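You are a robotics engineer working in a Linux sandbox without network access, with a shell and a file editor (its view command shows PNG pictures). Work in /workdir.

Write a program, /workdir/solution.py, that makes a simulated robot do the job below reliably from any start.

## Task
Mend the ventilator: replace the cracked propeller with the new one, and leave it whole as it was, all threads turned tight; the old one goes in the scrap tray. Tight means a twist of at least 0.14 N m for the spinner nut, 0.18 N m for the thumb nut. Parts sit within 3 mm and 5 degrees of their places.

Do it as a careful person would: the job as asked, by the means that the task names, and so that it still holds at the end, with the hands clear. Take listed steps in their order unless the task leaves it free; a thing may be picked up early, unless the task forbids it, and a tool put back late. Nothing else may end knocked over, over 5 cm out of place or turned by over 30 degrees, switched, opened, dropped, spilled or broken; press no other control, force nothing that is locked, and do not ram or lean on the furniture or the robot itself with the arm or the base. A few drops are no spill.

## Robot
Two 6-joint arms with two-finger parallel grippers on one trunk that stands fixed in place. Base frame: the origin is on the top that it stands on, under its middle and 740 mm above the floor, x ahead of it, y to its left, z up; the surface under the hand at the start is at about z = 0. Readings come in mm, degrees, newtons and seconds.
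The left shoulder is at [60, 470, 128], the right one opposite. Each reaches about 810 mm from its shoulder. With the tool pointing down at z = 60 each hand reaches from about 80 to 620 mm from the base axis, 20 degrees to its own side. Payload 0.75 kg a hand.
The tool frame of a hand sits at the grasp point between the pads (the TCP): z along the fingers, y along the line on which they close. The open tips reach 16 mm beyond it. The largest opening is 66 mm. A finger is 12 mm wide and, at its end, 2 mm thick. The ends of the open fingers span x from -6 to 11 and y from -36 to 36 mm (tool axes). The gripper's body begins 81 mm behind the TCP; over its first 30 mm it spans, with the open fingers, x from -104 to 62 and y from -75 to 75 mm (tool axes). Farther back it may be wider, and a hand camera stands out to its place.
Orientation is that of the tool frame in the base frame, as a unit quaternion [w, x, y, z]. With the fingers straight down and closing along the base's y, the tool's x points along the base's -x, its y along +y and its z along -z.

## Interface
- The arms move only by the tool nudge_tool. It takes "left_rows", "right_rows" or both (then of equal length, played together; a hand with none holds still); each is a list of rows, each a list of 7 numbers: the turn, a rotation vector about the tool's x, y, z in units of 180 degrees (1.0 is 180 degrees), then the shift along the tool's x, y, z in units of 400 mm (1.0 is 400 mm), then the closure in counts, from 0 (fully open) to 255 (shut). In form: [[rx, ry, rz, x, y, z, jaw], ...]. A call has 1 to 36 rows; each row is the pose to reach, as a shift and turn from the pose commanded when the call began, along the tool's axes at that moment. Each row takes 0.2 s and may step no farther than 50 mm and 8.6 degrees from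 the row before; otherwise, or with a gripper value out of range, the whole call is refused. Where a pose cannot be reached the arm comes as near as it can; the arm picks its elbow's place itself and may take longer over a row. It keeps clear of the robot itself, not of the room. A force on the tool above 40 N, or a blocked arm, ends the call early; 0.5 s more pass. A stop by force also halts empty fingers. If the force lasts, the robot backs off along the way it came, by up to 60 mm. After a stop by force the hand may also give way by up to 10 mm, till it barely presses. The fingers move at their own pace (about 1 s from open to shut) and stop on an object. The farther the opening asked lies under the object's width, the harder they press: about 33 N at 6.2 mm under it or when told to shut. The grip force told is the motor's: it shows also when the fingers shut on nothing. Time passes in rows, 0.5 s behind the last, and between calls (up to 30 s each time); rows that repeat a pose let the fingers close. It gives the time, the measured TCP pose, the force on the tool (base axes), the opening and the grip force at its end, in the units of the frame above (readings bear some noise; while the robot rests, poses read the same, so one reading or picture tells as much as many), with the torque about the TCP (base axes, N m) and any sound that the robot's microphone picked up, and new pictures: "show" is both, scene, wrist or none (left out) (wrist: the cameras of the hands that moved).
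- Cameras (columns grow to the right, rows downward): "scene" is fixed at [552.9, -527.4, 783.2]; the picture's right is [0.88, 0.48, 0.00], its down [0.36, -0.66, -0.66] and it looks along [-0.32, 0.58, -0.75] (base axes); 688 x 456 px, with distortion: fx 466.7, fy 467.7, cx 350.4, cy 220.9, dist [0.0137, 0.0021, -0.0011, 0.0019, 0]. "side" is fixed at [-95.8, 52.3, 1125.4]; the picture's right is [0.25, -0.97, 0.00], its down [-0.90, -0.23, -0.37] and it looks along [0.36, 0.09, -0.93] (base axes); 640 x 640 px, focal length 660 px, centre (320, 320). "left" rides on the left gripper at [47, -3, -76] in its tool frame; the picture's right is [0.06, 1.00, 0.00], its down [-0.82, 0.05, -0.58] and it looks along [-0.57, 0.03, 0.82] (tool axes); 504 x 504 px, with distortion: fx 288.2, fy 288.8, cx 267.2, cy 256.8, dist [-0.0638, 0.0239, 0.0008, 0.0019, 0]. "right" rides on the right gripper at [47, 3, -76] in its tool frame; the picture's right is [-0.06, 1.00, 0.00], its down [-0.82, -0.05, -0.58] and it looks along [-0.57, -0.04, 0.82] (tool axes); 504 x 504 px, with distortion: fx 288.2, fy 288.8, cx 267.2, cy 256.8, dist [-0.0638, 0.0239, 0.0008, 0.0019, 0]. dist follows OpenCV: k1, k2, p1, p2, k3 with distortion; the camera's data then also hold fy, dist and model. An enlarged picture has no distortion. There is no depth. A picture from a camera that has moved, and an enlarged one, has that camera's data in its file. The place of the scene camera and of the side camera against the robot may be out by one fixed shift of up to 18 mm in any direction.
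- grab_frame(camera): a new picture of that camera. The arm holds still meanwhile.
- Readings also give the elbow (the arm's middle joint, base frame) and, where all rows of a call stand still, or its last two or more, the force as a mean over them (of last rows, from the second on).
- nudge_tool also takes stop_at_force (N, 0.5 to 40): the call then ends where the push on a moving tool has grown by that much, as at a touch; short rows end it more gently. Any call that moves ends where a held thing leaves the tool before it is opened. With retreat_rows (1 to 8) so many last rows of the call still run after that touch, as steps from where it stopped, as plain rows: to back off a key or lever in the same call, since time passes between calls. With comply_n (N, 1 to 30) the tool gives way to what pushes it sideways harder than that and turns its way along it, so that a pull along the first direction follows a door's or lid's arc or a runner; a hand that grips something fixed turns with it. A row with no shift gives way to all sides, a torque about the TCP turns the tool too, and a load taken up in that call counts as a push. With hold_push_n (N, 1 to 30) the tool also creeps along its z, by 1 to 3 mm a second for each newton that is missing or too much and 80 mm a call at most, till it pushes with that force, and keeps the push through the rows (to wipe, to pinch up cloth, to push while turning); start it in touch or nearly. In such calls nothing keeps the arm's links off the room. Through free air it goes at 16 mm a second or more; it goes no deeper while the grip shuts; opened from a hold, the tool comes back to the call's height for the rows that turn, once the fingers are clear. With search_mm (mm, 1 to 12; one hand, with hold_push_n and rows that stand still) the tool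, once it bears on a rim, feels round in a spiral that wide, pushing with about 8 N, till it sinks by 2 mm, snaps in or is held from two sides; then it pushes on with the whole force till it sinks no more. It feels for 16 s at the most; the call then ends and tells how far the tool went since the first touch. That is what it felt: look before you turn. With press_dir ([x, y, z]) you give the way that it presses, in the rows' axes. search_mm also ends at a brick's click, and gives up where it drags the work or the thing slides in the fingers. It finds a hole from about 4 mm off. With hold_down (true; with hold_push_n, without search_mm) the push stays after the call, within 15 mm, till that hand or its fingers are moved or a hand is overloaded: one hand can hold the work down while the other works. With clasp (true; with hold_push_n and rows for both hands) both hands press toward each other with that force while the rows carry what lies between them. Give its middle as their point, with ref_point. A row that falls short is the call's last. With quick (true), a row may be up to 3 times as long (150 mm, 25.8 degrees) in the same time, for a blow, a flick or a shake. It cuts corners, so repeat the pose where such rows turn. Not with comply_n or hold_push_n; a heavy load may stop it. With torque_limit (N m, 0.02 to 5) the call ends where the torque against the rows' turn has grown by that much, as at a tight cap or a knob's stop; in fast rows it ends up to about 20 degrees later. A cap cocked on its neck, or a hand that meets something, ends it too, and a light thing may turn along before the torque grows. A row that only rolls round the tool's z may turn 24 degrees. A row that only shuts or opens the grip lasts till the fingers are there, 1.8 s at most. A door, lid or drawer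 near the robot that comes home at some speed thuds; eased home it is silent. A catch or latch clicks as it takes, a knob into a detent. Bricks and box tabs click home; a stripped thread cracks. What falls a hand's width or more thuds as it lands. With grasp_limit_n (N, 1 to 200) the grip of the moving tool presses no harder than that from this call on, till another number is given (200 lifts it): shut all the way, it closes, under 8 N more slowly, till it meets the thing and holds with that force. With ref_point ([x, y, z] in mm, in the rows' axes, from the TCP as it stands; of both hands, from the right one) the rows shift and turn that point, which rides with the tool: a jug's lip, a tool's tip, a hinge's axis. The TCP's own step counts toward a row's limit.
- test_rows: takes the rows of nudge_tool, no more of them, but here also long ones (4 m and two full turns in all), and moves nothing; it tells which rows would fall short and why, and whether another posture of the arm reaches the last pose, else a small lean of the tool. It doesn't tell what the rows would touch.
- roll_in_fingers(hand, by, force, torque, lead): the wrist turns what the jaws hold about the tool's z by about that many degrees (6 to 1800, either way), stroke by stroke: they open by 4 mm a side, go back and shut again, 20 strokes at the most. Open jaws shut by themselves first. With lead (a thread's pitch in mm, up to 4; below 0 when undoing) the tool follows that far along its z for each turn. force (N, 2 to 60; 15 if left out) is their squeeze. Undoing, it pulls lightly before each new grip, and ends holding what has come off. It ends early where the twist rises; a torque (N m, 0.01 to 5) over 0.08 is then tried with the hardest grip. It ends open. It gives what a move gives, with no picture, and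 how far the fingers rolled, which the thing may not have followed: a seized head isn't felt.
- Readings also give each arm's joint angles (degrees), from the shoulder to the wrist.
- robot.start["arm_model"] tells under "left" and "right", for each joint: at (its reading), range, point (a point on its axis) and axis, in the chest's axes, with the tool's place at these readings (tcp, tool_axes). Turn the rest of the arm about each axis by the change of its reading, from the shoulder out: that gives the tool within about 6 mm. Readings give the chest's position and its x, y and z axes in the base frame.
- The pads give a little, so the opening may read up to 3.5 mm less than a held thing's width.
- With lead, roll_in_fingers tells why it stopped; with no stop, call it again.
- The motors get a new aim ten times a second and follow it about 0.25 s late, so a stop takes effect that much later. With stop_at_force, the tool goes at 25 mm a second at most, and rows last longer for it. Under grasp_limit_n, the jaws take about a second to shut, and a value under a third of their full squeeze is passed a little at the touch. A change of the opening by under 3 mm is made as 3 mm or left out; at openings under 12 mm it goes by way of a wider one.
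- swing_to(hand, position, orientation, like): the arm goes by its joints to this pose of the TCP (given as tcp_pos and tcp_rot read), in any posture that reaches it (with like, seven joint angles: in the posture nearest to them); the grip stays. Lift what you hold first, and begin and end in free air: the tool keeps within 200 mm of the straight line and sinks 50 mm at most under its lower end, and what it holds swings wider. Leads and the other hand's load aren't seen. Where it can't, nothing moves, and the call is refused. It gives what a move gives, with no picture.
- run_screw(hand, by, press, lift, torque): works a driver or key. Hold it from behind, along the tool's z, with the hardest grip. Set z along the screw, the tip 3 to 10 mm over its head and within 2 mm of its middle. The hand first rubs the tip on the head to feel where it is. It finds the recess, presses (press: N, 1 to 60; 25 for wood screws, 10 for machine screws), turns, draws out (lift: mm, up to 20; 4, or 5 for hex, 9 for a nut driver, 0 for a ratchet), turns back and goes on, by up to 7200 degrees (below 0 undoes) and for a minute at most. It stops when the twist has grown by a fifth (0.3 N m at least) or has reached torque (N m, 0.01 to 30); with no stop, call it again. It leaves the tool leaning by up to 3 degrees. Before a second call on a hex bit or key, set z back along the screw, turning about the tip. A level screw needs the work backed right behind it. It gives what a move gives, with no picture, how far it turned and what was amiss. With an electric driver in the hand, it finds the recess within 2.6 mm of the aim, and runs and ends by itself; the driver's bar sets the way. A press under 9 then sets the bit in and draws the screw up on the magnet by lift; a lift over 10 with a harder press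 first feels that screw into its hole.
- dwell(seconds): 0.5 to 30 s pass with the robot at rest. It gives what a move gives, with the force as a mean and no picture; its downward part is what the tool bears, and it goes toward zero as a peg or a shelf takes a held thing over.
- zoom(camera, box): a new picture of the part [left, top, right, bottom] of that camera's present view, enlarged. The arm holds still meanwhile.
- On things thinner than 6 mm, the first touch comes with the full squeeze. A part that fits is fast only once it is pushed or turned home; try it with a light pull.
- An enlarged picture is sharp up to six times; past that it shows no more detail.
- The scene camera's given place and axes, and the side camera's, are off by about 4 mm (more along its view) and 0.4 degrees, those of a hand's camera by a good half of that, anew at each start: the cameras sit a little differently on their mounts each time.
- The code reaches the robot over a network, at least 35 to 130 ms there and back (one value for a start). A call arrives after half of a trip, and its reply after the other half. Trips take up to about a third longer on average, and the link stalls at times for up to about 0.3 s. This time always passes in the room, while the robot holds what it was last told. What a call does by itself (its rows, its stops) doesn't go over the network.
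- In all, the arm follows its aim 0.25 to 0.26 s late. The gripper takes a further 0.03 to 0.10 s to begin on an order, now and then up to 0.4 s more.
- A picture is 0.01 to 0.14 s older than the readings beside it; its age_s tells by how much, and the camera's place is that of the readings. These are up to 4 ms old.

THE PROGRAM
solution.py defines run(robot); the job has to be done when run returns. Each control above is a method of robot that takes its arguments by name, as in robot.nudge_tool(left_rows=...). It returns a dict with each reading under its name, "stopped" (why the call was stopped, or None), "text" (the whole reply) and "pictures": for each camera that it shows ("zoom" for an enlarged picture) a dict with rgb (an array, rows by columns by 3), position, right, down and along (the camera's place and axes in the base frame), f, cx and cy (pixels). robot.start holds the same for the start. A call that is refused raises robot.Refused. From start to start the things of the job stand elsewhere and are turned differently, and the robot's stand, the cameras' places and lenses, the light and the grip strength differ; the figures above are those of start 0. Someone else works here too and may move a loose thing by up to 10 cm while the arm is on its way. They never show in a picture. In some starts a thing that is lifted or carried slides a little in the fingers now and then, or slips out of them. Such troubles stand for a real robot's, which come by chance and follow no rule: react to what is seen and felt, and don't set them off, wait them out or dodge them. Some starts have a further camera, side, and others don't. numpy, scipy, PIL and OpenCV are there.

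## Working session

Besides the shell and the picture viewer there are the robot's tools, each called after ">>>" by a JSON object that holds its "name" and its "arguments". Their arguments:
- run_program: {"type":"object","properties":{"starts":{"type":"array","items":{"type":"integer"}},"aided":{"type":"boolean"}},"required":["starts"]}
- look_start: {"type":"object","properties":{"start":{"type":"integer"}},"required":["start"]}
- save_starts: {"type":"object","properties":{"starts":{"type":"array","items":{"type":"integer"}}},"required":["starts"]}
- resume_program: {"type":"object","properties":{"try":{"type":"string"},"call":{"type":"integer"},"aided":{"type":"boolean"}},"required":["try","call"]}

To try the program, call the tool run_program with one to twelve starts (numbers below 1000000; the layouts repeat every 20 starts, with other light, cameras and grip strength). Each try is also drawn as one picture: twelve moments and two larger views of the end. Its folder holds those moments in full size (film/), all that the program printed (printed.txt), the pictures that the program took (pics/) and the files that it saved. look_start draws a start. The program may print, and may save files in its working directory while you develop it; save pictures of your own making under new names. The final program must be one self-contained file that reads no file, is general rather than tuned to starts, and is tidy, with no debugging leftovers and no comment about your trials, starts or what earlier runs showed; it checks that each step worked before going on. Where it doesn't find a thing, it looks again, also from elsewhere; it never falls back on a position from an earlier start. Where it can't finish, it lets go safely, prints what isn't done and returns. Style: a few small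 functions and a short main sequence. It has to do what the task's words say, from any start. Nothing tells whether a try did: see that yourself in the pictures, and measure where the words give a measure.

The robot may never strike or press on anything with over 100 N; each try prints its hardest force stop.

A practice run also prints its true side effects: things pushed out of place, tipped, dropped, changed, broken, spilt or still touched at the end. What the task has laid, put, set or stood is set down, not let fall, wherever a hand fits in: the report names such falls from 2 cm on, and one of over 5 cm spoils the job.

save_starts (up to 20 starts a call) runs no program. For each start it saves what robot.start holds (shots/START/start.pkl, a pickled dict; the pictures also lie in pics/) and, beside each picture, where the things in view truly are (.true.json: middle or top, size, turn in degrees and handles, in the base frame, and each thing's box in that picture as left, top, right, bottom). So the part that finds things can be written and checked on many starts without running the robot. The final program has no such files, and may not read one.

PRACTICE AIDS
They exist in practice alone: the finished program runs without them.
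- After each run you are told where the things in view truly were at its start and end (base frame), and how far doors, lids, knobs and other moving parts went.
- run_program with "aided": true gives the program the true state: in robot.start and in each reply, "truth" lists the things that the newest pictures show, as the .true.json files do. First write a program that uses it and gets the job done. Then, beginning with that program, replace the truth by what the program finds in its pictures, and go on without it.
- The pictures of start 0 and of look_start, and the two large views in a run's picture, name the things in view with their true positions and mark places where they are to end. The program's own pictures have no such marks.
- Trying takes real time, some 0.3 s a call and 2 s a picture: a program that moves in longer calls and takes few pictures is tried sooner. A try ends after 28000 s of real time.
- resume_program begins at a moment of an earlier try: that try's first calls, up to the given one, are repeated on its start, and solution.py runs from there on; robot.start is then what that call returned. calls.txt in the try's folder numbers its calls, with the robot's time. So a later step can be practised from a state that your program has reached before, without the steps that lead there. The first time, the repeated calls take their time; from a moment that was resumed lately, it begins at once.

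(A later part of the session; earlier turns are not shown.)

View /tmp/m0.png

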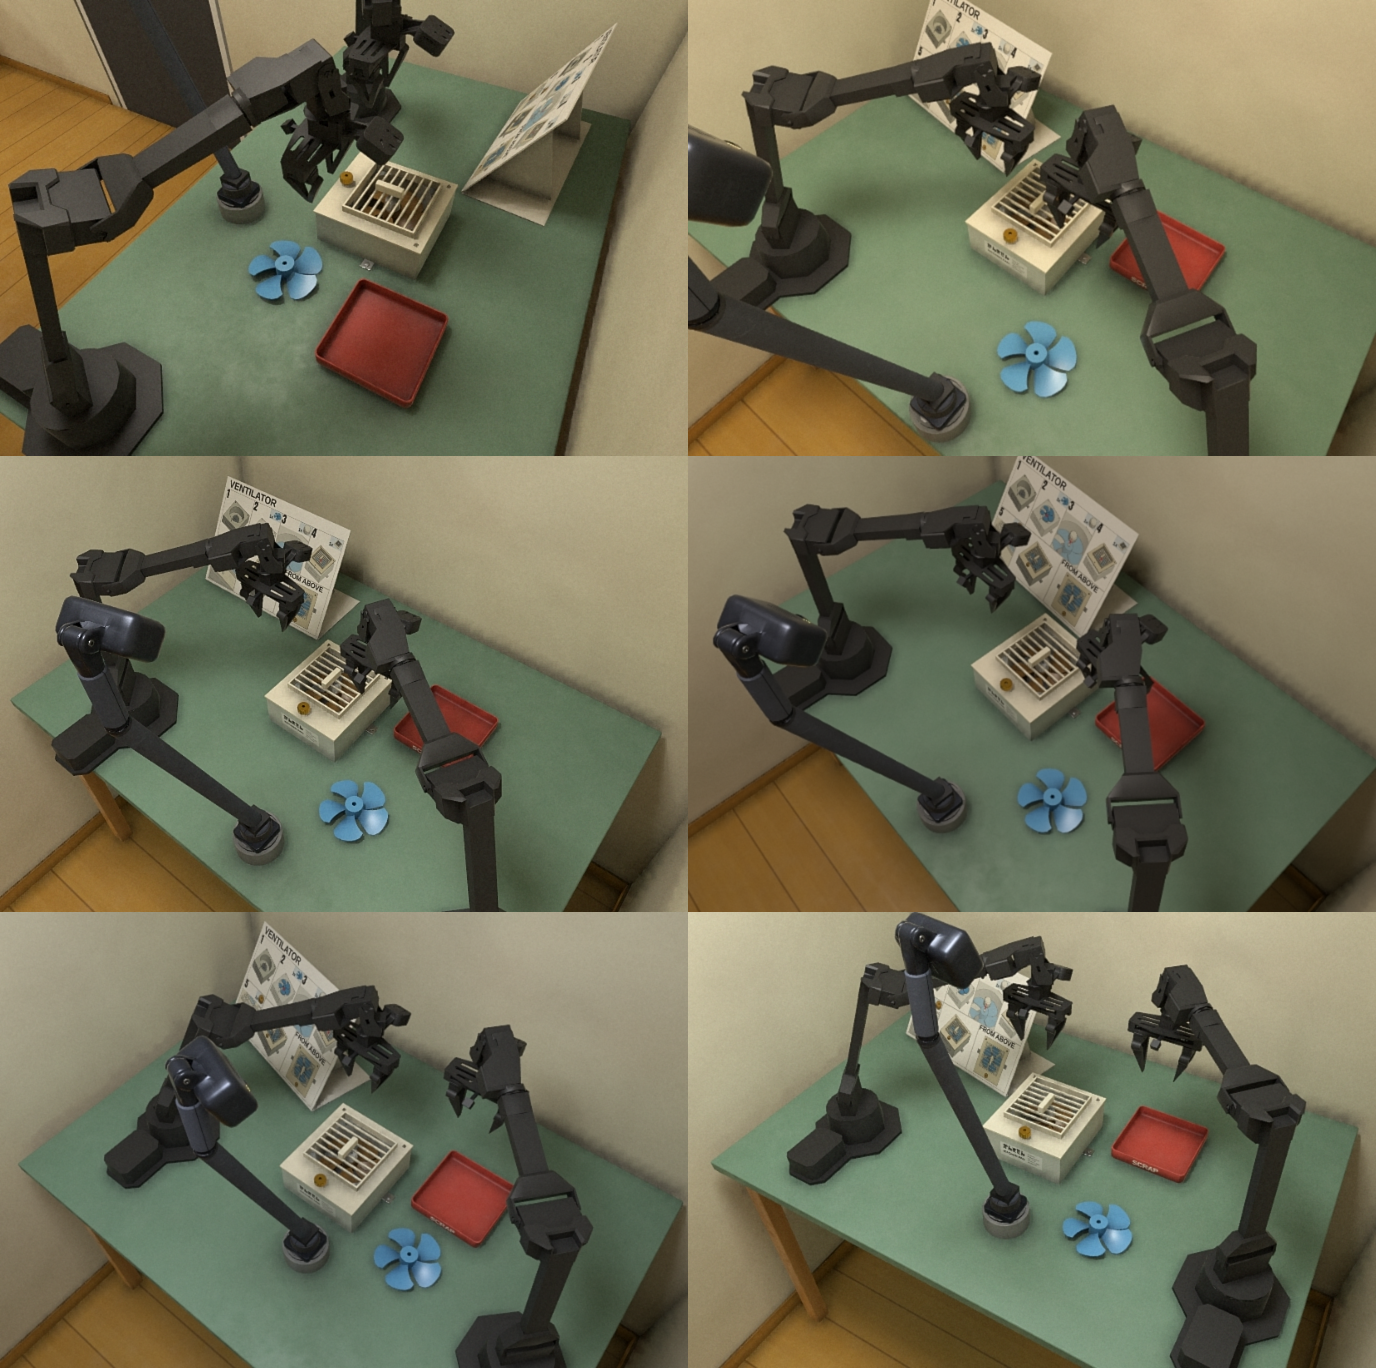

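View /tmp/m1.png

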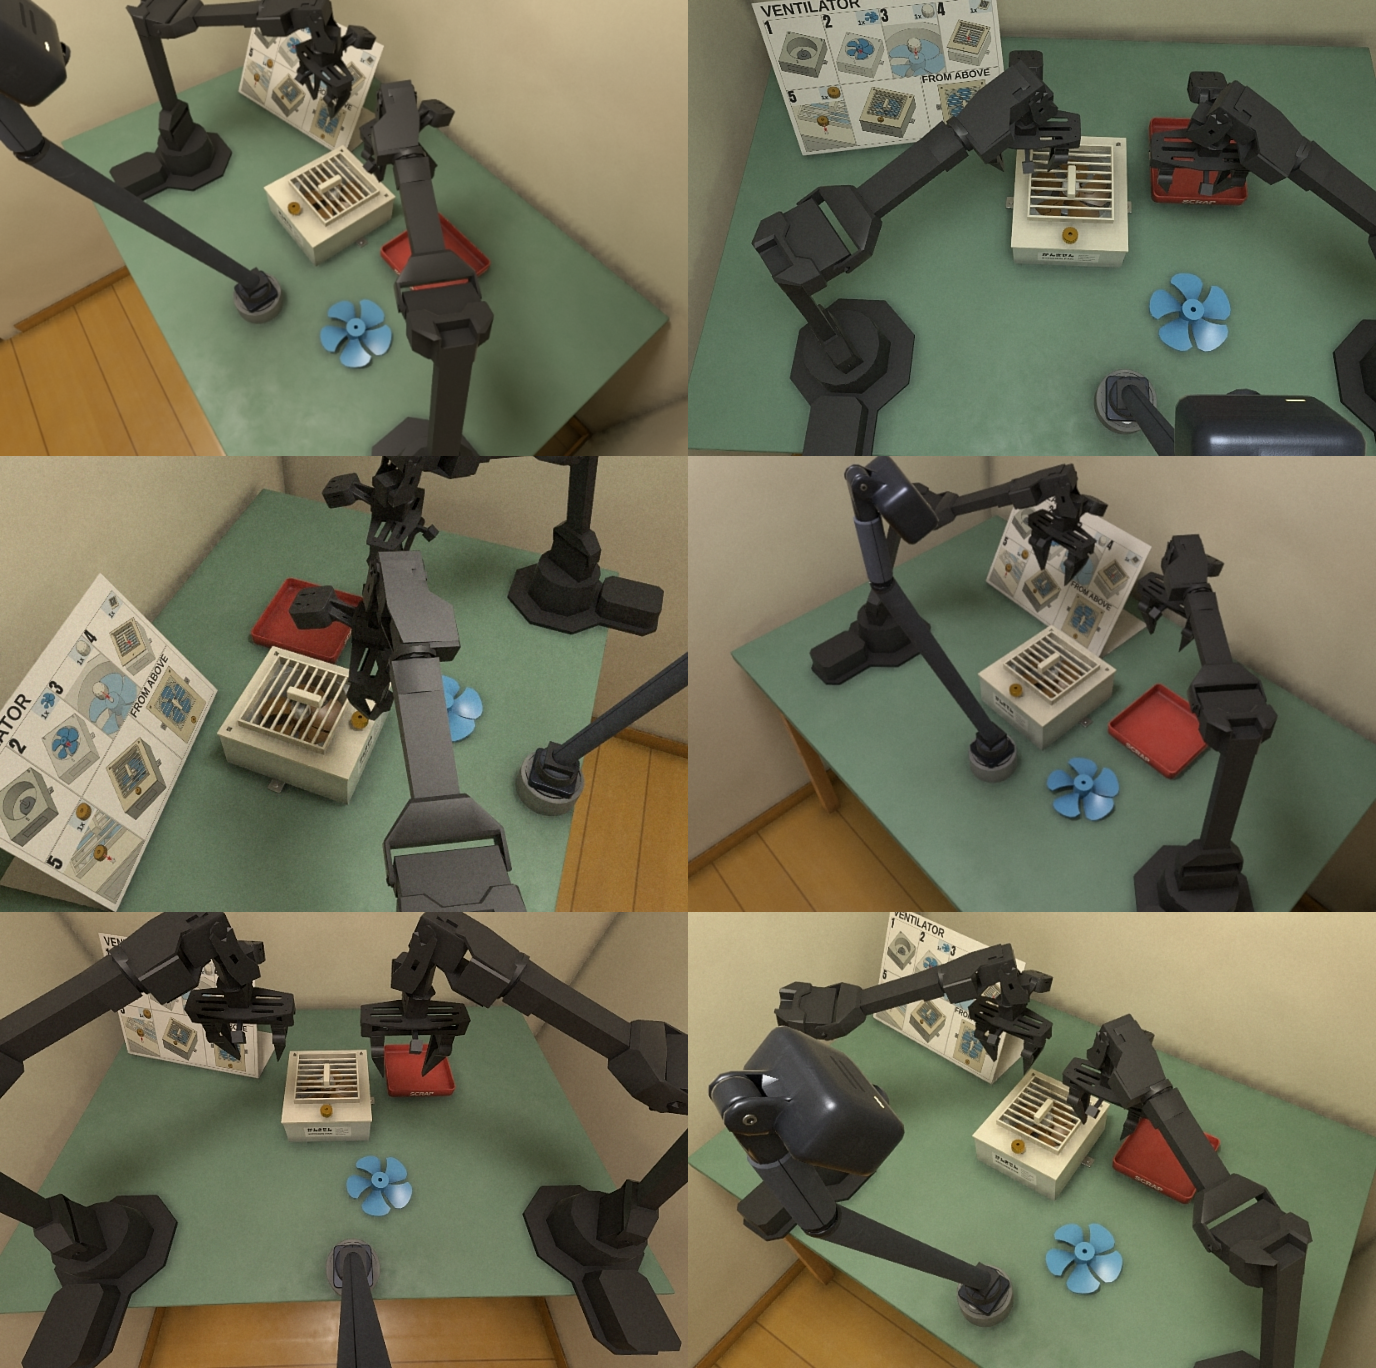

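View /tmp/m2.png

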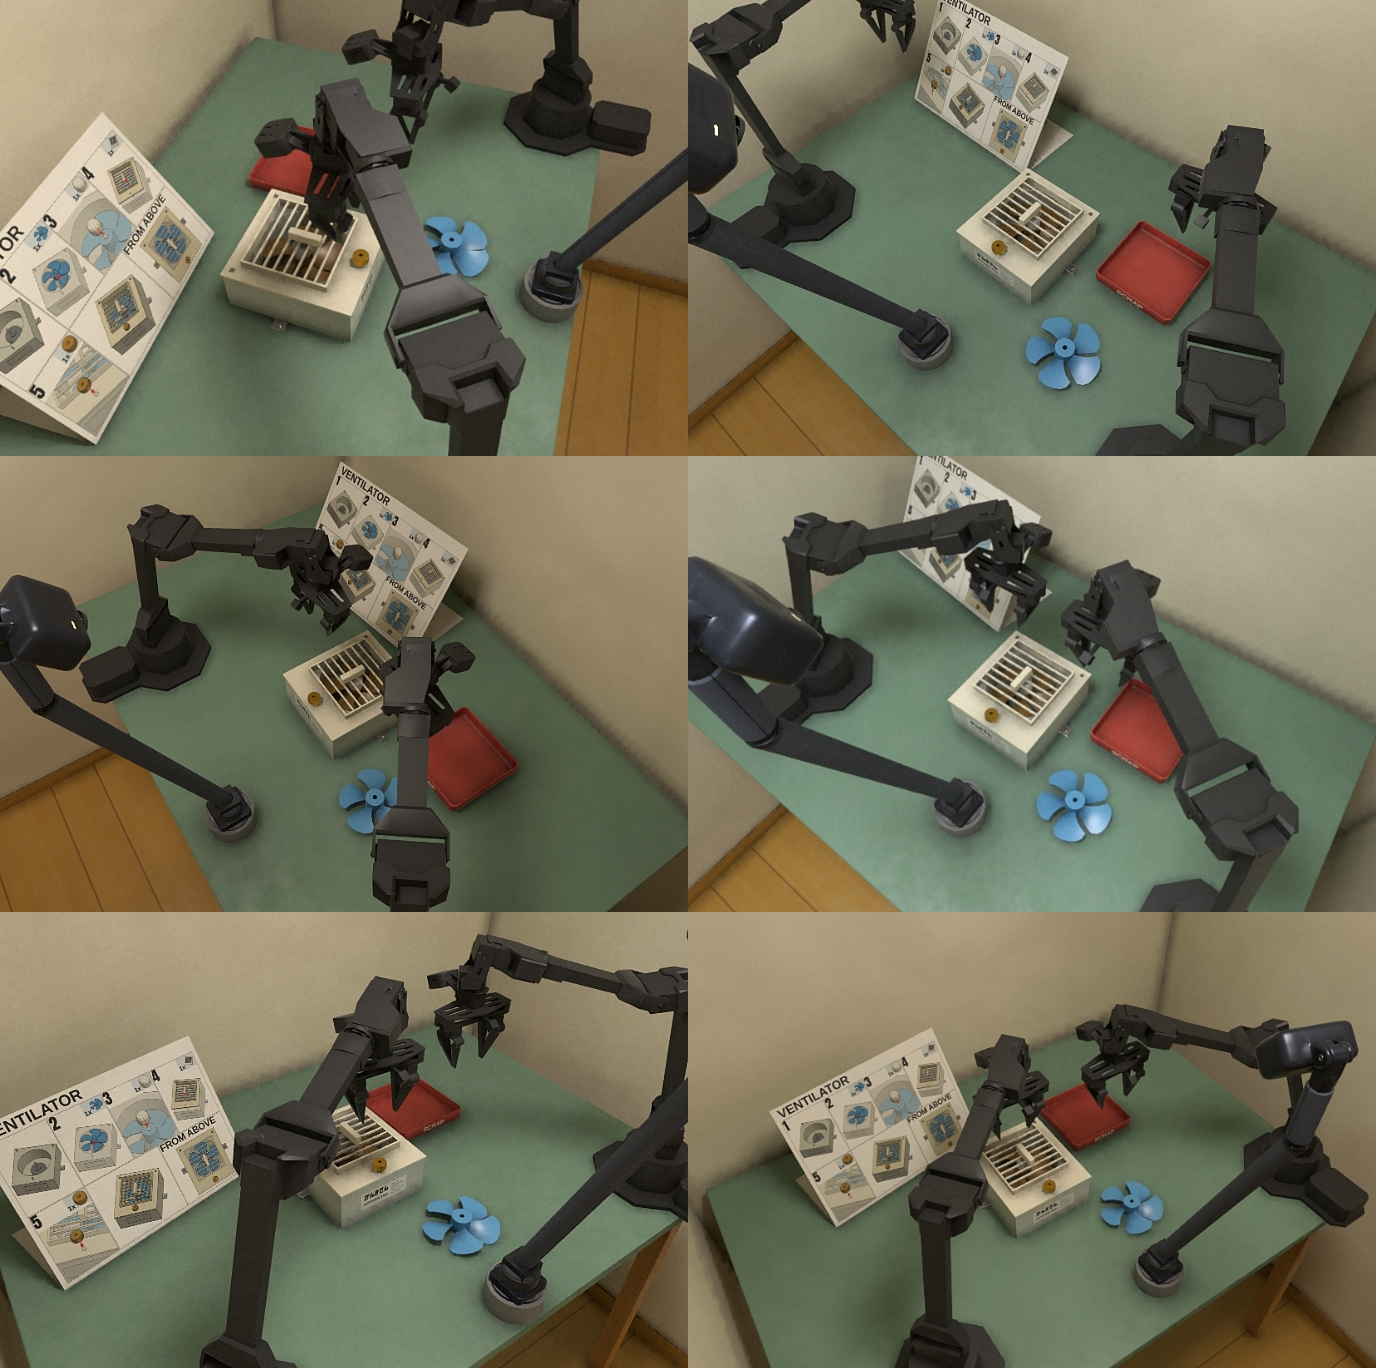

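```bash
cd /workdir; cat > solution.py <<'EOF'
import numpy as np, cv2
def run(robot):
    print([m for m in dir(robot) if not m.startswith('_')])
    r=robot.zoom(camera='scene', box=[220,0,450,230]); print(r['text']); print({k:v for k,v in r['pictures']['zoom'].items() if k!='rgb'}, r['pictures']['zoom']['rgb'].shape)
    robot.zoom(camera='scene', box=[225,10,390,175])
    robot.zoom(camera='scene', box=[260,160,420,320])
    robot.zoom(camera='scene', box=[330,300,430,400])
    robot.zoom(camera='scene', box=[230,20,310,100])
    robot.zoom(camera='scene', box=[290,40,370,120])
    robot.zoom(camera='scene', box=[220,60,300,140])
    robot.zoom(camera='scene', box=[280,90,360,170])
EOF
```

```text
(no output)
```

>>> {"name": "run_program", "arguments": {"starts": [13], "aided": true}}

```text
start 13: the program ran to its end; ended at 1 s after 8 calls; force stops 0; side effects: none; picture: runs/002_start13/film.png
truly, at the start (base frame, mm): propeller middle [156.0, -215.0, 16.0], turned 114.0 degrees; louvre panel middle [307.0, 0.0, 105.0], turned -90.0 degrees; spinner nut middle [320.0, 0.0, 83.0], turned -90.0 degrees; thumb nut middle [213.0, 0.0, 100.0], turned -90.0 degrees; cracked propeller middle [321.0, 0.0, 54.0], turned -90.0 degrees; scrap tray top [420.0, -250.0, 4.0], turned -90.0 degrees; fan leaflet middle [562.0, 349.0, 133.0], turned -93.0 degrees; scrap tray middle [420.0, -250.0, 15.0], turned -90.0 degrees
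truly, at the end (base frame, mm): propeller middle [156.0, -215.0, 16.0], turned 114.0 degrees; louvre panel middle [307.0, 0.0, 105.0], turned -90.0 degrees; spinner nut middle [320.0, 0.0, 83.0], turned -90.0 degrees; thumb nut middle [213.0, 0.0, 100.0], turned -90.0 degrees; cracked propeller middle [321.0, 0.0, 54.0], turned -90.0 degrees; scrap tray top [420.0, -250.0, 4.0], turned -90.0 degrees; fan leaflet middle [562.0, 349.0, 133.0], turned -93.0 degrees; scrap tray middle [420.0, -250.0, 15.0], turned -90.0 degrees
['Refused', 'start']
1.98 times; it has an f, cx and cy of its own
{'position': array([-177.6, -419.9,  954.1]), 'right': array([ 0.6387, -0.7694,  0.    ]), 'down': array([-0.6202, -0.5148, -0.5919]), 'along': array([ 0.4554,  0.3781, -0.806 ]), 'f': 1006.4, 'cx': 374.6, 'cy': 434.1, 'age_s': 0.091} (452, 688, 3)
```

```bash
cd /workdir; ls -R runs/002_start13; cat runs/002_start13/calls.txt
```

```text
runs/002_start13:
calls.txt
film
film.png
pics
printed.txt
solution.py

runs/002_start13/film:
00_0s.png
01_0s.png
02_0s.png
03_0s.png
04_0s.png
05_0s.png
06_1s.png
07_1s.png
08_1s.png
09_1s.png
10_1s.png
11_1s.png

runs/002_start13/pics:
000_left.json
000_left.png
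000_right.json
000_right.png
000_scene.json
000_scene.png
000_side.json
000_side.png
001_zoom.json
001_zoom.png
002_zoom.json
002_zoom.png
003_zoom.json
003_zoom.png
004_zoom.json
004_zoom.png
005_zoom.json
005_zoom.png
006_zoom.json
006_zoom.png
007_zoom.json
007_zoom.png
008_zoom.json
008_zoom.png
1 0.1 s zoom
2 0.2 s zoom
3 0.3 s zoom
4 0.4 s zoom
5 0.5 s zoom
6 0.7 s zoom
7 0.8 s zoom
8 0.9 s zoom
```

View /workdir/runs/002_start13/pics/002_zoom.png

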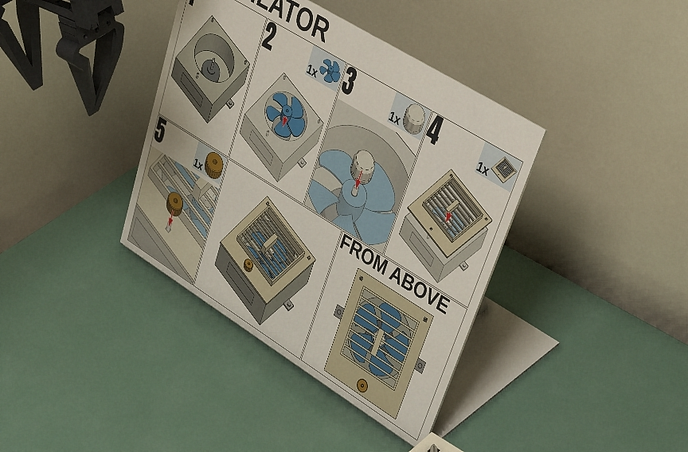

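View /workdir/runs/002_start13/pics/003_zoom.png

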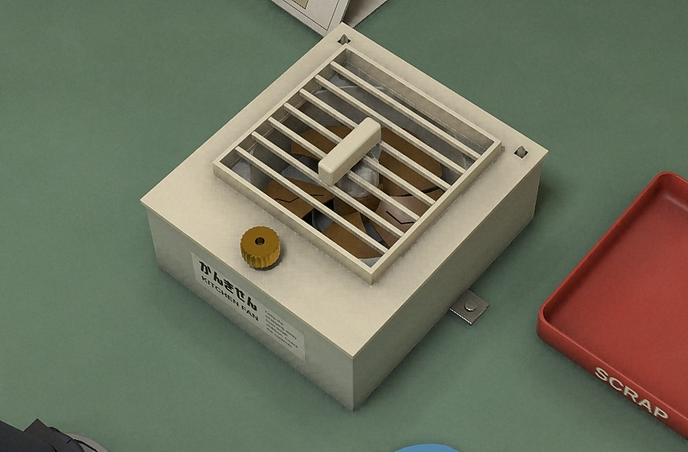

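View /workdir/runs/002_start13/pics/004_zoom.png

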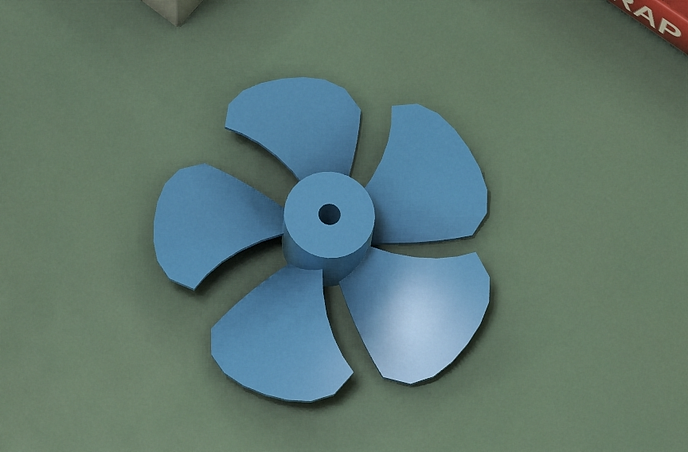

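View /workdir/runs/002_start13/pics/005_zoom.png

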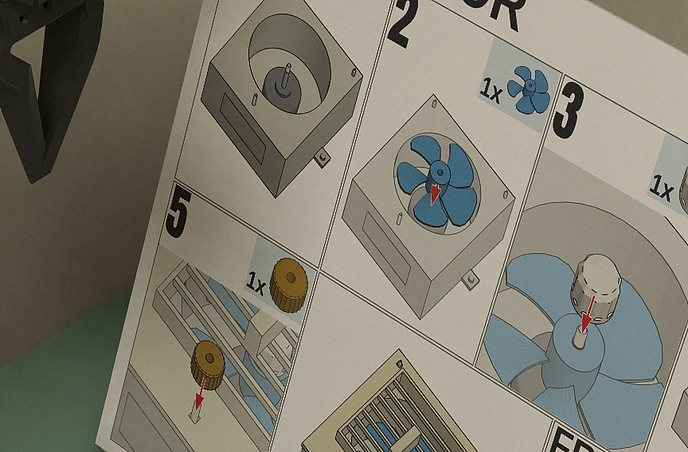

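View /workdir/runs/002_start13/pics/006_zoom.png

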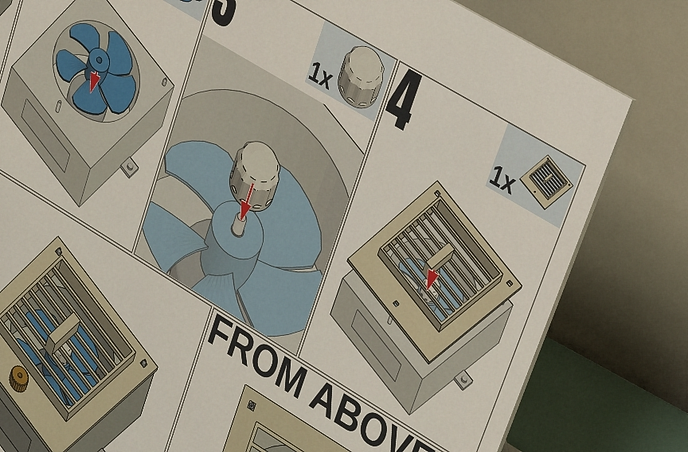

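View /workdir/runs/002_start13/pics/007_zoom.png

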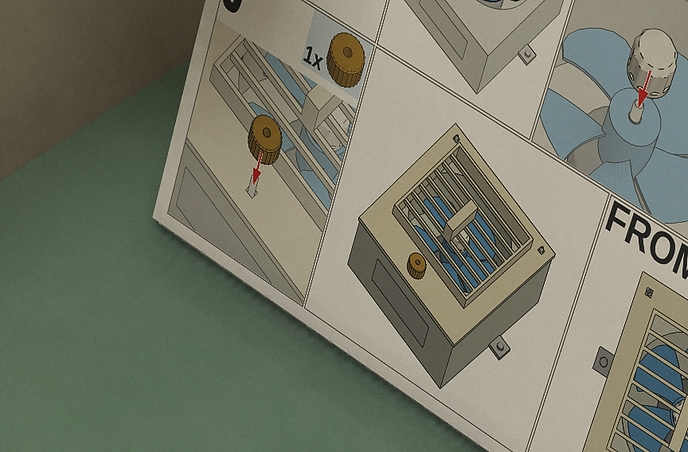

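```bash
mkdir -p /workdir/dev; cd /workdir; cat > dev/base0.py <<'EOF'
import numpy as np, cv2, pickle
from scipy.spatial.transform import Rotation as Rot
np.set_printoptions(precision=2, suppress=True, linewidth=200)
DOWN = np.diag([-1.0, 1.0, -1.0])
def rotz(d): return Rot.from_euler('z', d, degrees=True).as_matrix()
def rv(v): return Rot.from_rotvec(v, degrees=True).as_matrix()
def torv(R): return Rot.from_matrix(R).as_rotvec(degrees=True)
LOG=[]
class Arm:
    def __init__(s, robot, name):
        s.robot, s.name, s.jaw = robot, name, 0
        s.take(robot.start)
    def take(s, r):
        s.r = r
        if s.name+'_tcp_pos' not in r: return r
        s.p = np.array(r[s.name+'_tcp_pos'], float)
        q = r[s.name+'_tcp_rot']; s.R = Rot.from_quat([q[1], q[2], q[3], q[0]]).as_matrix()
        s.f = np.array(r[s.name+'_force']); s.m=np.array(r[s.name+'_moment']); s.w = r[s.name+'_width']; s.q=np.array(r[s.name+'_joint angles'])
        return r
    def show(s, tag=''):
        print(f'{tag:14s} t={s.r.get("clock")} p',s.p,'rot',torv(s.R@DOWN.T),'F',s.f,'M',s.m,'w',s.w,'q',s.q, s.r['stopped'] or '')
    def rows(s, rows, **kw):
        return s.take(s.robot.nudge_tool(**{s.name+'_rows':[list(map(float,r)) for r in rows]}, **kw))
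    def rel(s, d, turn=(0,0,0), step=25, rstep=6, hold=0, **kw):
        d = s.R.T@np.array(d,float); t = s.R.T@np.array(turn,float)
        n = int(max(1, np.ceil(np.linalg.norm(d)/step), np.ceil(np.linalg.norm(t)/rstep)))
        n=min(n,36-hold)
        rows=[[*(t*k/n/180), *(d*k/n/400), s.jaw] for k in list(range(1,n+1))+[n]*hold]
        return s.rows(rows, **kw)
    def go(s, p, R=None, **kw):
        return s.rel(np.array(p)-s.p, (0,0,0) if R is None else torv(R@s.R.T), **kw)
    def pic(s, tag, box=None):
        r = s.robot.grab_frame(camera=s.name) if box is None else s.robot.zoom(camera=s.name, box=box)
        pic = list(r['pictures'].values())[0]
        LOG.append(dict(tag=tag, pic=pic, p=s.p, R=s.R, q=s.q, w=s.w, truth=r.get('truth'), hand=s.name))
        return pic
def save(): pickle.dump(LOG, open('log.pkl','wb'))
def truth(r):
    t=r['truth']
    if isinstance(t,dict): t=t.get('things',t)
    return {x['name']:x for x in t if 'centre' in x}
EOF
cat > dev/e1.py <<'EOF'
def run(robot):
    print(robot.start['truth'])
    T=truth(robot.start)
    L=Arm(robot,'left'); L.show('start'); L.pic('start')
    r=L.rel([0,0,0],hold=2); print(r['text']); print(r.keys()); L.show('still')
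    n=np.array(T['thumb nut']['centre'])
    L.go([n[0]-20,n[1],230],DOWN); L.show('above'); L.pic('a')
    L.rel([0,0,0],hold=3); L.show('still')
    L.go([n[0]-20,n[1],230],DOWN); L.show('above2'); L.pic('a2')
    L.go([n[0],n[1],170],DOWN); L.show('low'); L.pic('low')
    for ax in range(3):
        for sg in (1,1,1,1,-1,-1,-1,-1,-1,-1,1,1):
            d=np.zeros(3); d[ax]=sg*2
            p0=L.p; L.rel(d); L.show(f'{d}'); print('      moved',L.p-p0); L.pic(f'step{ax}{sg}')
    for yaw in (45,90,45,0,-45,-90,-45,0):
        L.go([n[0],n[1],170],rotz(yaw)@DOWN); L.show(f'yaw{yaw}'); L.pic(f'yaw{yaw}')
    L.go([n[0]+107,n[1],180],DOWN); L.show('mid'); L.pic('mid')
    L.go([n[0]+107,n[1],180],rotz(-90)@DOWN); L.show('mid'); L.pic('mid-90')
    save()
EOF
cat dev/base0.py dev/e1.py > solution.py
```

```text
(no output)
```

>>> {"name": "run_program", "arguments": {"starts": [0], "aided": true}}

```text
start 0: the program ran to its end; ended at 60 s after 101 calls; force stops 0; side effects: none; picture: runs/003_start0/film.png
truly, at the start (base frame, mm): propeller middle [184.0, -102.0, 16.0], turned 41.0 degrees; louvre panel middle [307.0, 100.0, 105.0], turned -90.0 degrees; spinner nut middle [320.0, 100.0, 83.0], turned -90.0 degrees; thumb nut middle [213.0, 100.0, 100.0], turned -90.0 degrees; cracked propeller middle [321.0, 100.0, 54.0], turned -90.0 degrees; scrap tray top [420.0, -150.0, 4.0], turned -90.0 degrees; scrap tray middle [420.0, -150.0, 15.0], turned -90.0 degrees
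truly, at the end (base frame, mm): propeller middle [184.0, -102.0, 16.0], turned 41.0 degrees; louvre panel middle [307.0, 100.0, 105.0], turned -90.0 degrees; spinner nut middle [320.0, 100.0, 83.0], turned -90.0 degrees; thumb nut middle [213.0, 100.0, 100.0], turned -90.0 degrees; cracked propeller middle [321.0, 100.0, 54.0], turned -90.0 degrees; scrap tray top [420.0, -150.0, 4.0], turned -90.0 degrees; scrap tray middle [420.0, -150.0, 15.0], turned -90.0 degrees; fan leaflet middle [528.0, 476.0, 133.0], turned -94.0 degrees
 t=32.8 p [212.5 100.7 178.1] rot [-1.26 -0.34  0.34] F [ 0.8 -4.1  3. ] M [0.13 0.07 0.03] w 66.0 q [67.5  7.5  0.  90.1  0.2 81.2 67.8] 
      moved [ 0.3  0.1 -1.7]
[ 0.  0. -2.]  t=33.6 p [212.  100.8 176.7] rot [-1.26 -0.34  0.34] F [ 1.5 -2.8  2.9] M [0.19 0.05 0.03] w 66.0 q [67.5  7.5  0.  90.4  0.2 80.9 67.8] 
      moved [-0.5  0.1 -1.4]
[ 0.  0. -2.]  t=34.4 p [212.2 101.  175.5] rot [-1.26 -0.34  0.34] F [ 1.8 -3.4  3.4] M [ 0.14  0.06 -0.01] w 66.0 q [67.5  7.5  0.  90.7  0.2 80.7 67.8] 
      moved [ 0.2  0.2 -1.2]
[0. 0. 2.]     t=35.3 p [212.1 101.1 175.4] rot [-1.26 -0.34  0.34] F [ 0.  -0.3 -0.6] M [ 0.    0.   -0.03] w 66.0 q [67.5  7.5  0.  90.7  0.2 80.7 67.8] 
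      moved [-0.1  0.1 -0.1]
[0. 0. 2.]     t=36.1 p [211.9 101.3 175.4] rot [-1.15 -0.34  0.34] F [-1.4  2.4 -2.1] M [-0.16 -0.1  -0.04] w 66.0 q [67.5  7.5  0.  90.7  0.2 80.7 67.8] 
      moved [-0.2  0.2  0. ]
yaw45          t=38.3 p [212.2  99.9 175.3] rot [-0.47  0.   44.52] F [-1.9  4.7 -1.7] M [-0.14 -0.02 -0.02] w 66.0 q [ 67.6   8.1   0.   89.9   0.1  81.5 112. ] 
yaw90          t=40.5 p [212.5  99.4 171.9] rot [-0.25  0.25 90.  ] F [ 1.3 -1.9  2.9] M [ 0.14  0.11 -0.04] w 66.0 q [ 67.6   8.4   0.   90.1   0.1  81.2 157.5] 
yaw45          t=42.8 p [213.5 100.6 169.6] rot [ 0.24  0.12 45.54] F [-0.8  1.6  0.9] M [0.02 0.04 0.02] w 66.0 q [ 67.4   8.7   0.   90.1   0.1  81.3 112.9] 
yaw0           t=45.0 p [214.7 100.7 168.9] rot [ 0.34 -0.11  0.46] F [-2.   4.4 -0.9] M [-0.02 -0.04  0.  ] w 66.0 q [67.4  8.8  0.  90.2 -0.2 81.3 67.8] 
yaw-45         t=47.2 p [212.5  99.2 167.7] rot [  0.12  -0.12 -45.03] F [ 0.6 -0.7  1.7] M [0.16 0.09 0.02] w 66.0 q [67.7  8.8  0.  90.4 -0.2 80.9 22.6] 
yaw-90         t=49.5 p [212.4  99.3 167.6] rot [ -0.13   0.13 -90.4 ] F [ 0.1 -1.3 -0.8] M [-0.1  -0.11  0.02] w 66.0 q [ 67.6   8.8   0.   90.4   0.2  80.9 -23. ] 
yaw-45         t=51.7 p [212.5 100.9 168.8] rot [  0.24   0.47 -45.64] F [ 0.9 -1.9  2.1] M [0.07 0.09 0.03] w 66.0 q [67.5  8.8  0.  90.1  0.1 81.6 21.8] 
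yaw0           t=53.9 p [213.8 100.3 169.2] rot [ 0.34 -0.11  0.23] F [ 0.4 -1.5 -1.1] M [-0.06  0.03  0.02] w 66.0 q [67.5  8.8  0.  90.1 -0.2 81.3 67.7] 
mid            t=55.5 p [318.4 102.4 185.6] rot [-0.92 -0.11  0.23] F [-6.   6.4 -3.5] M [-0.1  -0.16  0.03] w 66.0 q [54.7 17.5  0.  74.6  0.5 87.2 54.9] 
mid            t=59.3 p [321.8  98.9 181.3] rot [  0.     0.13 -89.68] F [-0.9  3.1  0.1] M [0.11 0.04 0.  ] w 66.0 q [ 54.8  19.2   0.   72.9   0.   88.1 -34.9]
```

```bash
cd /workdir; cut -c1-170 runs/003_start0/printed.txt | grep -v moved | head -80; ls runs/003_start0 runs/003_start0/pics | head -20
```

```text
[{'name': 'propeller', 'centre': [184.0, -102.0, 16.0], 'size': [145.0, 144.0, 32.0], 'yaw': 41.0, 'tilt': 0, 'foot_top_z': [0.0, 32.0]}, {'name': 'louvre panel', 'centre
start          t=0.0 p [262.6 123.7 313.8] rot [ 0.46  0.34 -0.11] F [-0.3  0.   0. ] M [ 0.   -0.02  0.  ] w 66.0 q [ 59.7  12.4   0.   57.1   0.  111.1  59.5] 
clock: 1.3
left_tcp_pos: [262.6, 123.7, 313.8]
left_tcp_rot: [-0.003, 0.001, 1.0, 0.004]
left_force: [-1.0, 0.9, -1.0]
left_mean force: [-0.87, 1.33, -1.46]
left_moment: [-0.06, -0.04, 0.01]
left_width: 66.0
left_grip_force: 0.2
left_joint angles: [59.7, 12.4, 0.0, 57.1, 0.0, 111.2, 59.5]
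left_elbow: [122.1, 364.0, 407.9]
right_tcp_pos: [277.6, -86.6, 275.5]
right_tcp_rot: [-0.002, -0.001, 1.0, -0.005]
right_force: [-2.6, -4.6, -3.8]
right_mean force: [-2.5, -4.24, -3.98]
right_moment: [0.21, -0.08, 0.03]
right_width: 66.0
right_grip_force: 0.1
right_joint angles: [60.5, 19.1, 0.0, 54.7, -0.1, 106.7, 60.3]
right_elbow: [136.1, -336.1, 391.9]
left joints allow a turn about the tool's z of: [230.0, -110.0]
chest position: [-0.0, 0.2, 128.0]
chest axes: [[1.0, 0.0, 0.0], [0.0, 1.0, 0.0], [0.0, 0.0, 1.0]]
dict_keys(['stopped', 'text', 'clock', 'left_tcp_pos', 'left_tcp_rot', 'left_force', 'left_mean force', 'left_moment', 'left_width', 'left_grip_force', 'left_joint angles
still          t=1.3 p [262.6 123.7 313.8] rot [ 0.46  0.34 -0.11] F [-1.   0.9 -1. ] M [-0.06 -0.04  0.01] w 66.0 q [ 59.7  12.4   0.   57.1   0.  111.2  59.5] 
above          t=2.8 p [195.2  97.8 222.6] rot [1.49 0.46 0.  ] F [ 3.1 -9.8  2.6] M [ 0.15  0.03 -0.01] w 66.0 q [70.1  8.2  0.  80.7  0.  92.7 70. ] 
still          t=4.3 p [194.7  97.8 222.5] rot [ 1.38  0.46 -0.11] F [ 3.5 -7.8  2.8] M [ 0.17  0.06 -0.01] w 66.0 q [70.1  8.1  0.  80.9  0.  92.5 70. ] 
above2         t=5.0 p [192.5 100.5 230.2] rot [-0.23 -0.34 -0.11] F [ 4.5 -8.5  3.7] M [ 0.14  0.02 -0.05] w 66.0 q [70.4  6.2  0.  81.9 -0.2 91.6 70.2] 
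low            t=6.2 p [211.5 100.4 183.6] rot [-1.83 -0.69  0.23] F [-0.4 -0.7  3.1] M [0.17 0.03 0.01] w 66.0 q [67.6  6.9  0.  89.9  0.1 81.3 67.9] 
[2. 0. 0.]     t=7.0 p [212.7 101.  182.8] rot [-1.83 -0.57  0.46] F [-1.   1.3  1.2] M [ 0.09 -0.01  0.01] w 66.0 q [67.4  6.9  0.  90.   0.1 81.2 67.7] 
[2. 0. 0.]     t=7.9 p [215.2 101.6 181.6] rot [-1.6  -0.57  0.23] F [-1.9  1.7  0.2] M [ 0.06 -0.03  0.02] w 66.0 q [67.1  7.1  0.  90.   0.2 81.2 67.4] 
[2. 0. 0.]     t=8.7 p [216.5 101.9 181.3] rot [-1.6  -0.46  0.23] F [-1.6  2.9  0.7] M [ 0.12 -0.01 -0.02] w 66.0 q [66.9  7.1  0.  90.   0.2 81.2 67.2] 
[2. 0. 0.]     t=9.5 p [218.5 102.6 180.2] rot [-1.38 -0.46  0.34] F [-2.7  4.4 -0.3] M [ 0.11 -0.04 -0.01] w 66.0 q [66.6  7.3  0.  90.   0.2 81.2 66.8] 
[-2.  0.  0.]  t=10.4 p [218.6 102.5 180.2] rot [-1.38 -0.46  0.34] F [-1.6  4.3 -0.9] M [ 0.   -0.03 -0.03] w 66.0 q [66.6  7.3  0.  90.   0.2 81.2 66.8] 
[-2.  0.  0.]  t=11.2 p [218.1 102.2 180.2] rot [-1.38 -0.46  0.34] F [-1.   2.9  0.5] M [ 0.13  0.01 -0.04] w 66.0 q [66.7  7.3  0.  90.   0.2 81.2 66.9] 
[-2.  0.  0.]  t=12.0 p [216.2 101.4 180. ] rot [-1.38 -0.46  0.34] F [-0.4  2.4  0.3] M [ 0.04 -0.06 -0.05] w 66.0 q [67.   7.4  0.  90.   0.2 81.2 67.2] 
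[-2.  0.  0.]  t=12.8 p [213.5 100.2 179.7] rot [-1.38 -0.34  0.46] F [0.6 0.1 1.5] M [ 0.07 -0.04 -0.02] w 66.0 q [67.4  7.4  0.  90.   0.2 81.2 67.6] 
[-2.  0.  0.]  t=13.8 p [211.9  99.7 179.9] rot [-1.38 -0.34  0.46] F [ 0.8 -2.7  1.4] M [ 0.03 -0.02 -0.04] w 66.0 q [67.6  7.4  0.  90.   0.2 81.2 67.9] 
[-2.  0.  0.]  t=14.6 p [209.5 100.2 178.2] rot [-1.15 -0.34  0.34] F [ 2.2 -3.1  1.4] M [ 0.08  0.01 -0.02] w 66.0 q [67.9  7.4  0.  90.3  0.2 81.2 68.1] 
[2. 0. 0.]     t=15.4 p [209.4 100.3 178.1] rot [-1.15 -0.34  0.34] F [ 1.2 -2.8  2.8] M [ 0.13  0.01 -0.01] w 66.0 q [67.9  7.4  0.  90.3  0.2 81.2 68.1] 
[2. 0. 0.]     t=16.3 p [210.9 100.5 178.1] rot [-1.15 -0.34  0.34] F [-1.3 -0.4 -1.2] M [-0.04 -0.05 -0.02] w 66.0 q [67.7  7.4  0.  90.3  0.2 81.2 68. ] 
[0. 2. 0.]     t=17.1 p [211.4 101.1 178.1] rot [-1.15 -0.34  0.34] F [ 1.2 -2.   1.4] M [-0.02  0.02  0.  ] w 66.0 q [67.6  7.4  0.  90.3  0.2 81.2 67.9] 
[0. 2. 0.]     t=17.9 p [211.7 102.7 176.1] rot [-0.8  -0.23  0.46] F [ 1.8 -5.6  1.6] M [0.13 0.02 0.04] w 66.0 q [67.5  7.4  0.  90.7  0.2 81.2 67.8] 
[0. 2. 0.]     t=18.7 p [212.1 103.8 175.4] rot [-0.57 -0.11  0.34] F [ 1.8 -5.9  1.6] M [ 0.1   0.05 -0.01] w 66.0 q [67.4  7.4  0.  90.9  0.2 81.2 67.6] 
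[0. 2. 0.]     t=19.6 p [211.5 105.7 172.1] rot [-0.23  0.11  0.46] F [ 3.1 -7.4  1.6] M [0.17 0.04 0.  ] w 66.0 q [67.3  7.3  0.  91.5  0.2 81.  67.6] 
[ 0. -2.  0.]  t=20.4 p [211.5 105.9 172. ] rot [-0.23  0.11  0.46] F [ 1.8 -2.4  0.3] M [0.14 0.04 0.  ] w 66.0 q [67.3  7.3  0.  91.5  0.2 80.9 67.6] 
[ 0. -2.  0.]  t=21.2 p [211.8 105.3 172.9] rot [-0.34  0.    0.34] F [-0.5  3.9 -2.9] M [-0.11 -0.08  0.  ] w 66.0 q [67.3  7.3  0.  91.4  0.2 80.9 67.6] 
[ 0. -2.  0.]  t=22.0 p [212.5 103.7 175.5] rot [-0.8  -0.23  0.34] F [-2.   4.2 -3.6] M [-0.2  -0.06  0.01] w 66.0 q [67.3  7.3  0.  90.9  0.2 81.  67.6] 
[ 0. -2.  0.]  t=22.9 p [212.2 103.3 175.6] rot [-0.8  -0.23  0.34] F [-1.7  3.3 -2.2] M [-0.05 -0.07  0.  ] w 66.0 q [67.4  7.3  0.  90.9  0.2 81.  67.7] 
[ 0. -2.  0.]  t=23.7 p [212.5 101.7 177.7] rot [-1.26 -0.34  0.46] F [-2.2  6.3 -2.5] M [-0.2  -0.07  0.01] w 66.0 q [67.4  7.3  0.  90.5  0.2 81.1 67.7] 
[ 0. -2.  0.]  t=24.5 p [213.2  99.1 180.2] rot [-1.49 -0.46  0.34] F [-3.   7.  -3.1] M [-0.13 -0.09 -0.03] w 66.0 q [67.5  7.5  0.  89.8  0.2 81.2 67.7] 
[0. 2. 0.]     t=25.4 p [213.2  98.9 180.2] rot [-1.49 -0.46  0.34] F [ 0.5 -0.1  1. ] M [ 0.    0.01 -0.05] w 66.0 q [67.5  7.5  0.  89.7  0.2 81.2 67.7] 
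[0. 2. 0.]     t=26.2 p [212.9  99.3 179.8] rot [-1.38 -0.46  0.34] F [ 1.1 -2.9  2.2] M [ 0.09  0.01 -0.02] w 66.0 q [67.5  7.5  0.  89.8  0.2 81.2 67.8] 
[0. 0. 2.]     t=27.0 p [212.8  99.7 179.3] rot [-1.26 -0.46  0.34] F [ 0.4 -3.   1.2] M [-0.07 -0.03  0.03] w 66.0 q [67.5  7.5  0.  89.9  0.2 81.2 67.8] 
[0. 0. 2.]     t=27.8 p [212.3 101.1 179.1] rot [-1.03 -0.23  0.34] F [-1.2  3.  -2.6] M [-0.15 -0.09 -0.01] w 66.0 q [67.5  7.5  0.  89.9  0.2 81.6 67.7] 
[0. 0. 2.]     t=28.7 p [211.8 101.9 179.3] rot [-0.69 -0.11  0.34] F [-1.2  3.2 -2.5] M [-0.15 -0.07 -0.01] w 66.0 q [67.5  7.5  0.  89.9  0.2 81.9 67.8] 
[0. 0. 2.]     t=29.5 p [211.8 101.9 180.7] rot [-0.69 -0.11  0.34] F [-1.8  3.4 -3.4] M [-0.18 -0.09 -0.01] w 66.0 q [67.5  7.5  0.  89.6  0.2 82.2 67.7] 
[ 0.  0. -2.]  t=30.3 p [211.8 101.8 180.9] rot [-0.69 -0.11  0.34] F [ 0.8 -1.5 -0.2] M [0.09 0.06 0.01] w 66.0 q [67.5  7.5  0.  89.6  0.2 82.2 67.8] 
[ 0.  0. -2.]  t=31.1 p [212.1 100.7 180.1] rot [-1.03 -0.23  0.34] F [ 1.9 -4.2  3.2] M [0.17 0.08 0.  ] w 66.0 q [67.5  7.5  0.  89.7  0.2 81.7 67.8] 
[ 0.  0. -2.]  t=32.0 p [212.2 100.6 179.8] rot [-1.15 -0.34  0.34] F [ 1.8 -3.9  2.8] M [0.16 0.06 0.01] w 66.0 q [67.5  7.5  0.  89.8  0.2 81.6 67.8] 
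[ 0.  0. -2.]  t=32.8 p [212.5 100.7 178.1] rot [-1.26 -0.34  0.34] F [ 0.8 -4.1  3. ] M [0.13 0.07 0.03] w 66.0 q [67.5  7.5  0.  90.1  0.2 81.2 67.8] 
[ 0.  0. -2.]  t=33.6 p [212.  100.8 176.7] rot [-1.26 -0.34  0.34] F [ 1.5 -2.8  2.9] M [0.19 0.05 0.03] w 66.0 q [67.5  7.5  0.  90.4  0.2 80.9 67.8] 
[ 0.  0. -2.]  t=34.4 p [212.2 101.  175.5] rot [-1.26 -0.34  0.34] F [ 1.8 -3.4  3.4] M [ 0.14  0.06 -0.01] w 66.0 q [67.5  7.5  0.  90.7  0.2 80.7 67.8] 
[0. 0. 2.]     t=35.3 p [212.1 101.1 175.4] rot [-1.26 -0.34  0.34] F [ 0.  -0.3 -0.6] M [ 0.    0.   -0.03] w 66.0 q [67.5  7.5  0.  90.7  0.2 80.7 67.8] 
[0. 0. 2.]     t=36.1 p [211.9 101.3 175.4] rot [-1.15 -0.34  0.34] F [-1.4  2.4 -2.1] M [-0.16 -0.1  -0.04] w 66.0 q [67.5  7.5  0.  90.7  0.2 80.7 67.8] 
yaw45          t=38.3 p [212.2  99.9 175.3] rot [-0.47  0.   44.52] F [-1.9  4.7 -1.7] M [-0.14 -0.02 -0.02] w 66.0 q [ 67.6   8.1   0.   89.9   0.1  81.5 112. ] 
yaw90          t=40.5 p [212.5  99.4 171.9] rot [-0.25  0.25 90.  ] F [ 1.3 -1.9  2.9] M [ 0.14  0.11 -0.04] w 66.0 q [ 67.6   8.4   0.   90.1   0.1  81.2 157.5] 
yaw45          t=42.8 p [213.5 100.6 169.6] rot [ 0.24  0.12 45.54] F [-0.8  1.6  0.9] M [0.02 0.04 0.02] w 66.0 q [ 67.4   8.7   0.   90.1   0.1  81.3 112.9] 
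yaw0           t=45.0 p [214.7 100.7 168.9] rot [ 0.34 -0.11  0.46] F [-2.   4.4 -0.9] M [-0.02 -0.04  0.  ] w 66.0 q [67.4  8.8  0.  90.2 -0.2 81.3 67.8] 
yaw-45         t=47.2 p [212.5  99.2 167.7] rot [  0.12  -0.12 -45.03] F [ 0.6 -0.7  1.7] M [0.16 0.09 0.02] w 66.0 q [67.7  8.8  0.  90.4 -0.2 80.9 22.6] 
yaw-90         t=49.5 p [212.4  99.3 167.6] rot [ -0.13   0.13 -90.4 ] F [ 0.1 -1.3 -0.8] M [-0.1  -0.11  0.02] w 66.0 q [ 67.6   8.8   0.   90.4   0.2  80.9 -23. ] 
yaw-45         t=51.7 p [212.5 100.9 168.8] rot [  0.24   0.47 -45.64] F [ 0.9 -1.9  2.1] M [0.07 0.09 0.03] w 66.0 q [67.5  8.8  0.  90.1  0.1 81.6 21.8] 
yaw0           t=53.9 p [213.8 100.3 169.2] rot [ 0.34 -0.11  0.23] F [ 0.4 -1.5 -1.1] M [-0.06  0.03  0.02] w 66.0 q [67.5  8.8  0.  90.1 -0.2 81.3 67.7] 
mid            t=55.5 p [318.4 102.4 185.6] rot [-0.92 -0.11  0.23] F [-6.   6.4 -3.5] M [-0.1  -0.16  0.03] w 66.0 q [54.7 17.5  0.  74.6  0.5 87.2 54.9] 
mid            t=59.3 p [321.8  98.9 181.3] rot [  0.     0.13 -89.68] F [-0.9  3.1  0.1] M [0.11 0.04 0.  ] w 66.0 q [ 54.8  19.2   0.   72.9   0.   88.1 -34.9] 
runs/003_start0:
calls.txt
film
film.png
log.pkl
pics
printed.txt
solution.py

runs/003_start0/pics:
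000_left.json
000_left.png
000_right.json
000_right.png
000_scene.json
000_scene.png
000_side.json
000_side.png
001_left.json
001_left.png
```

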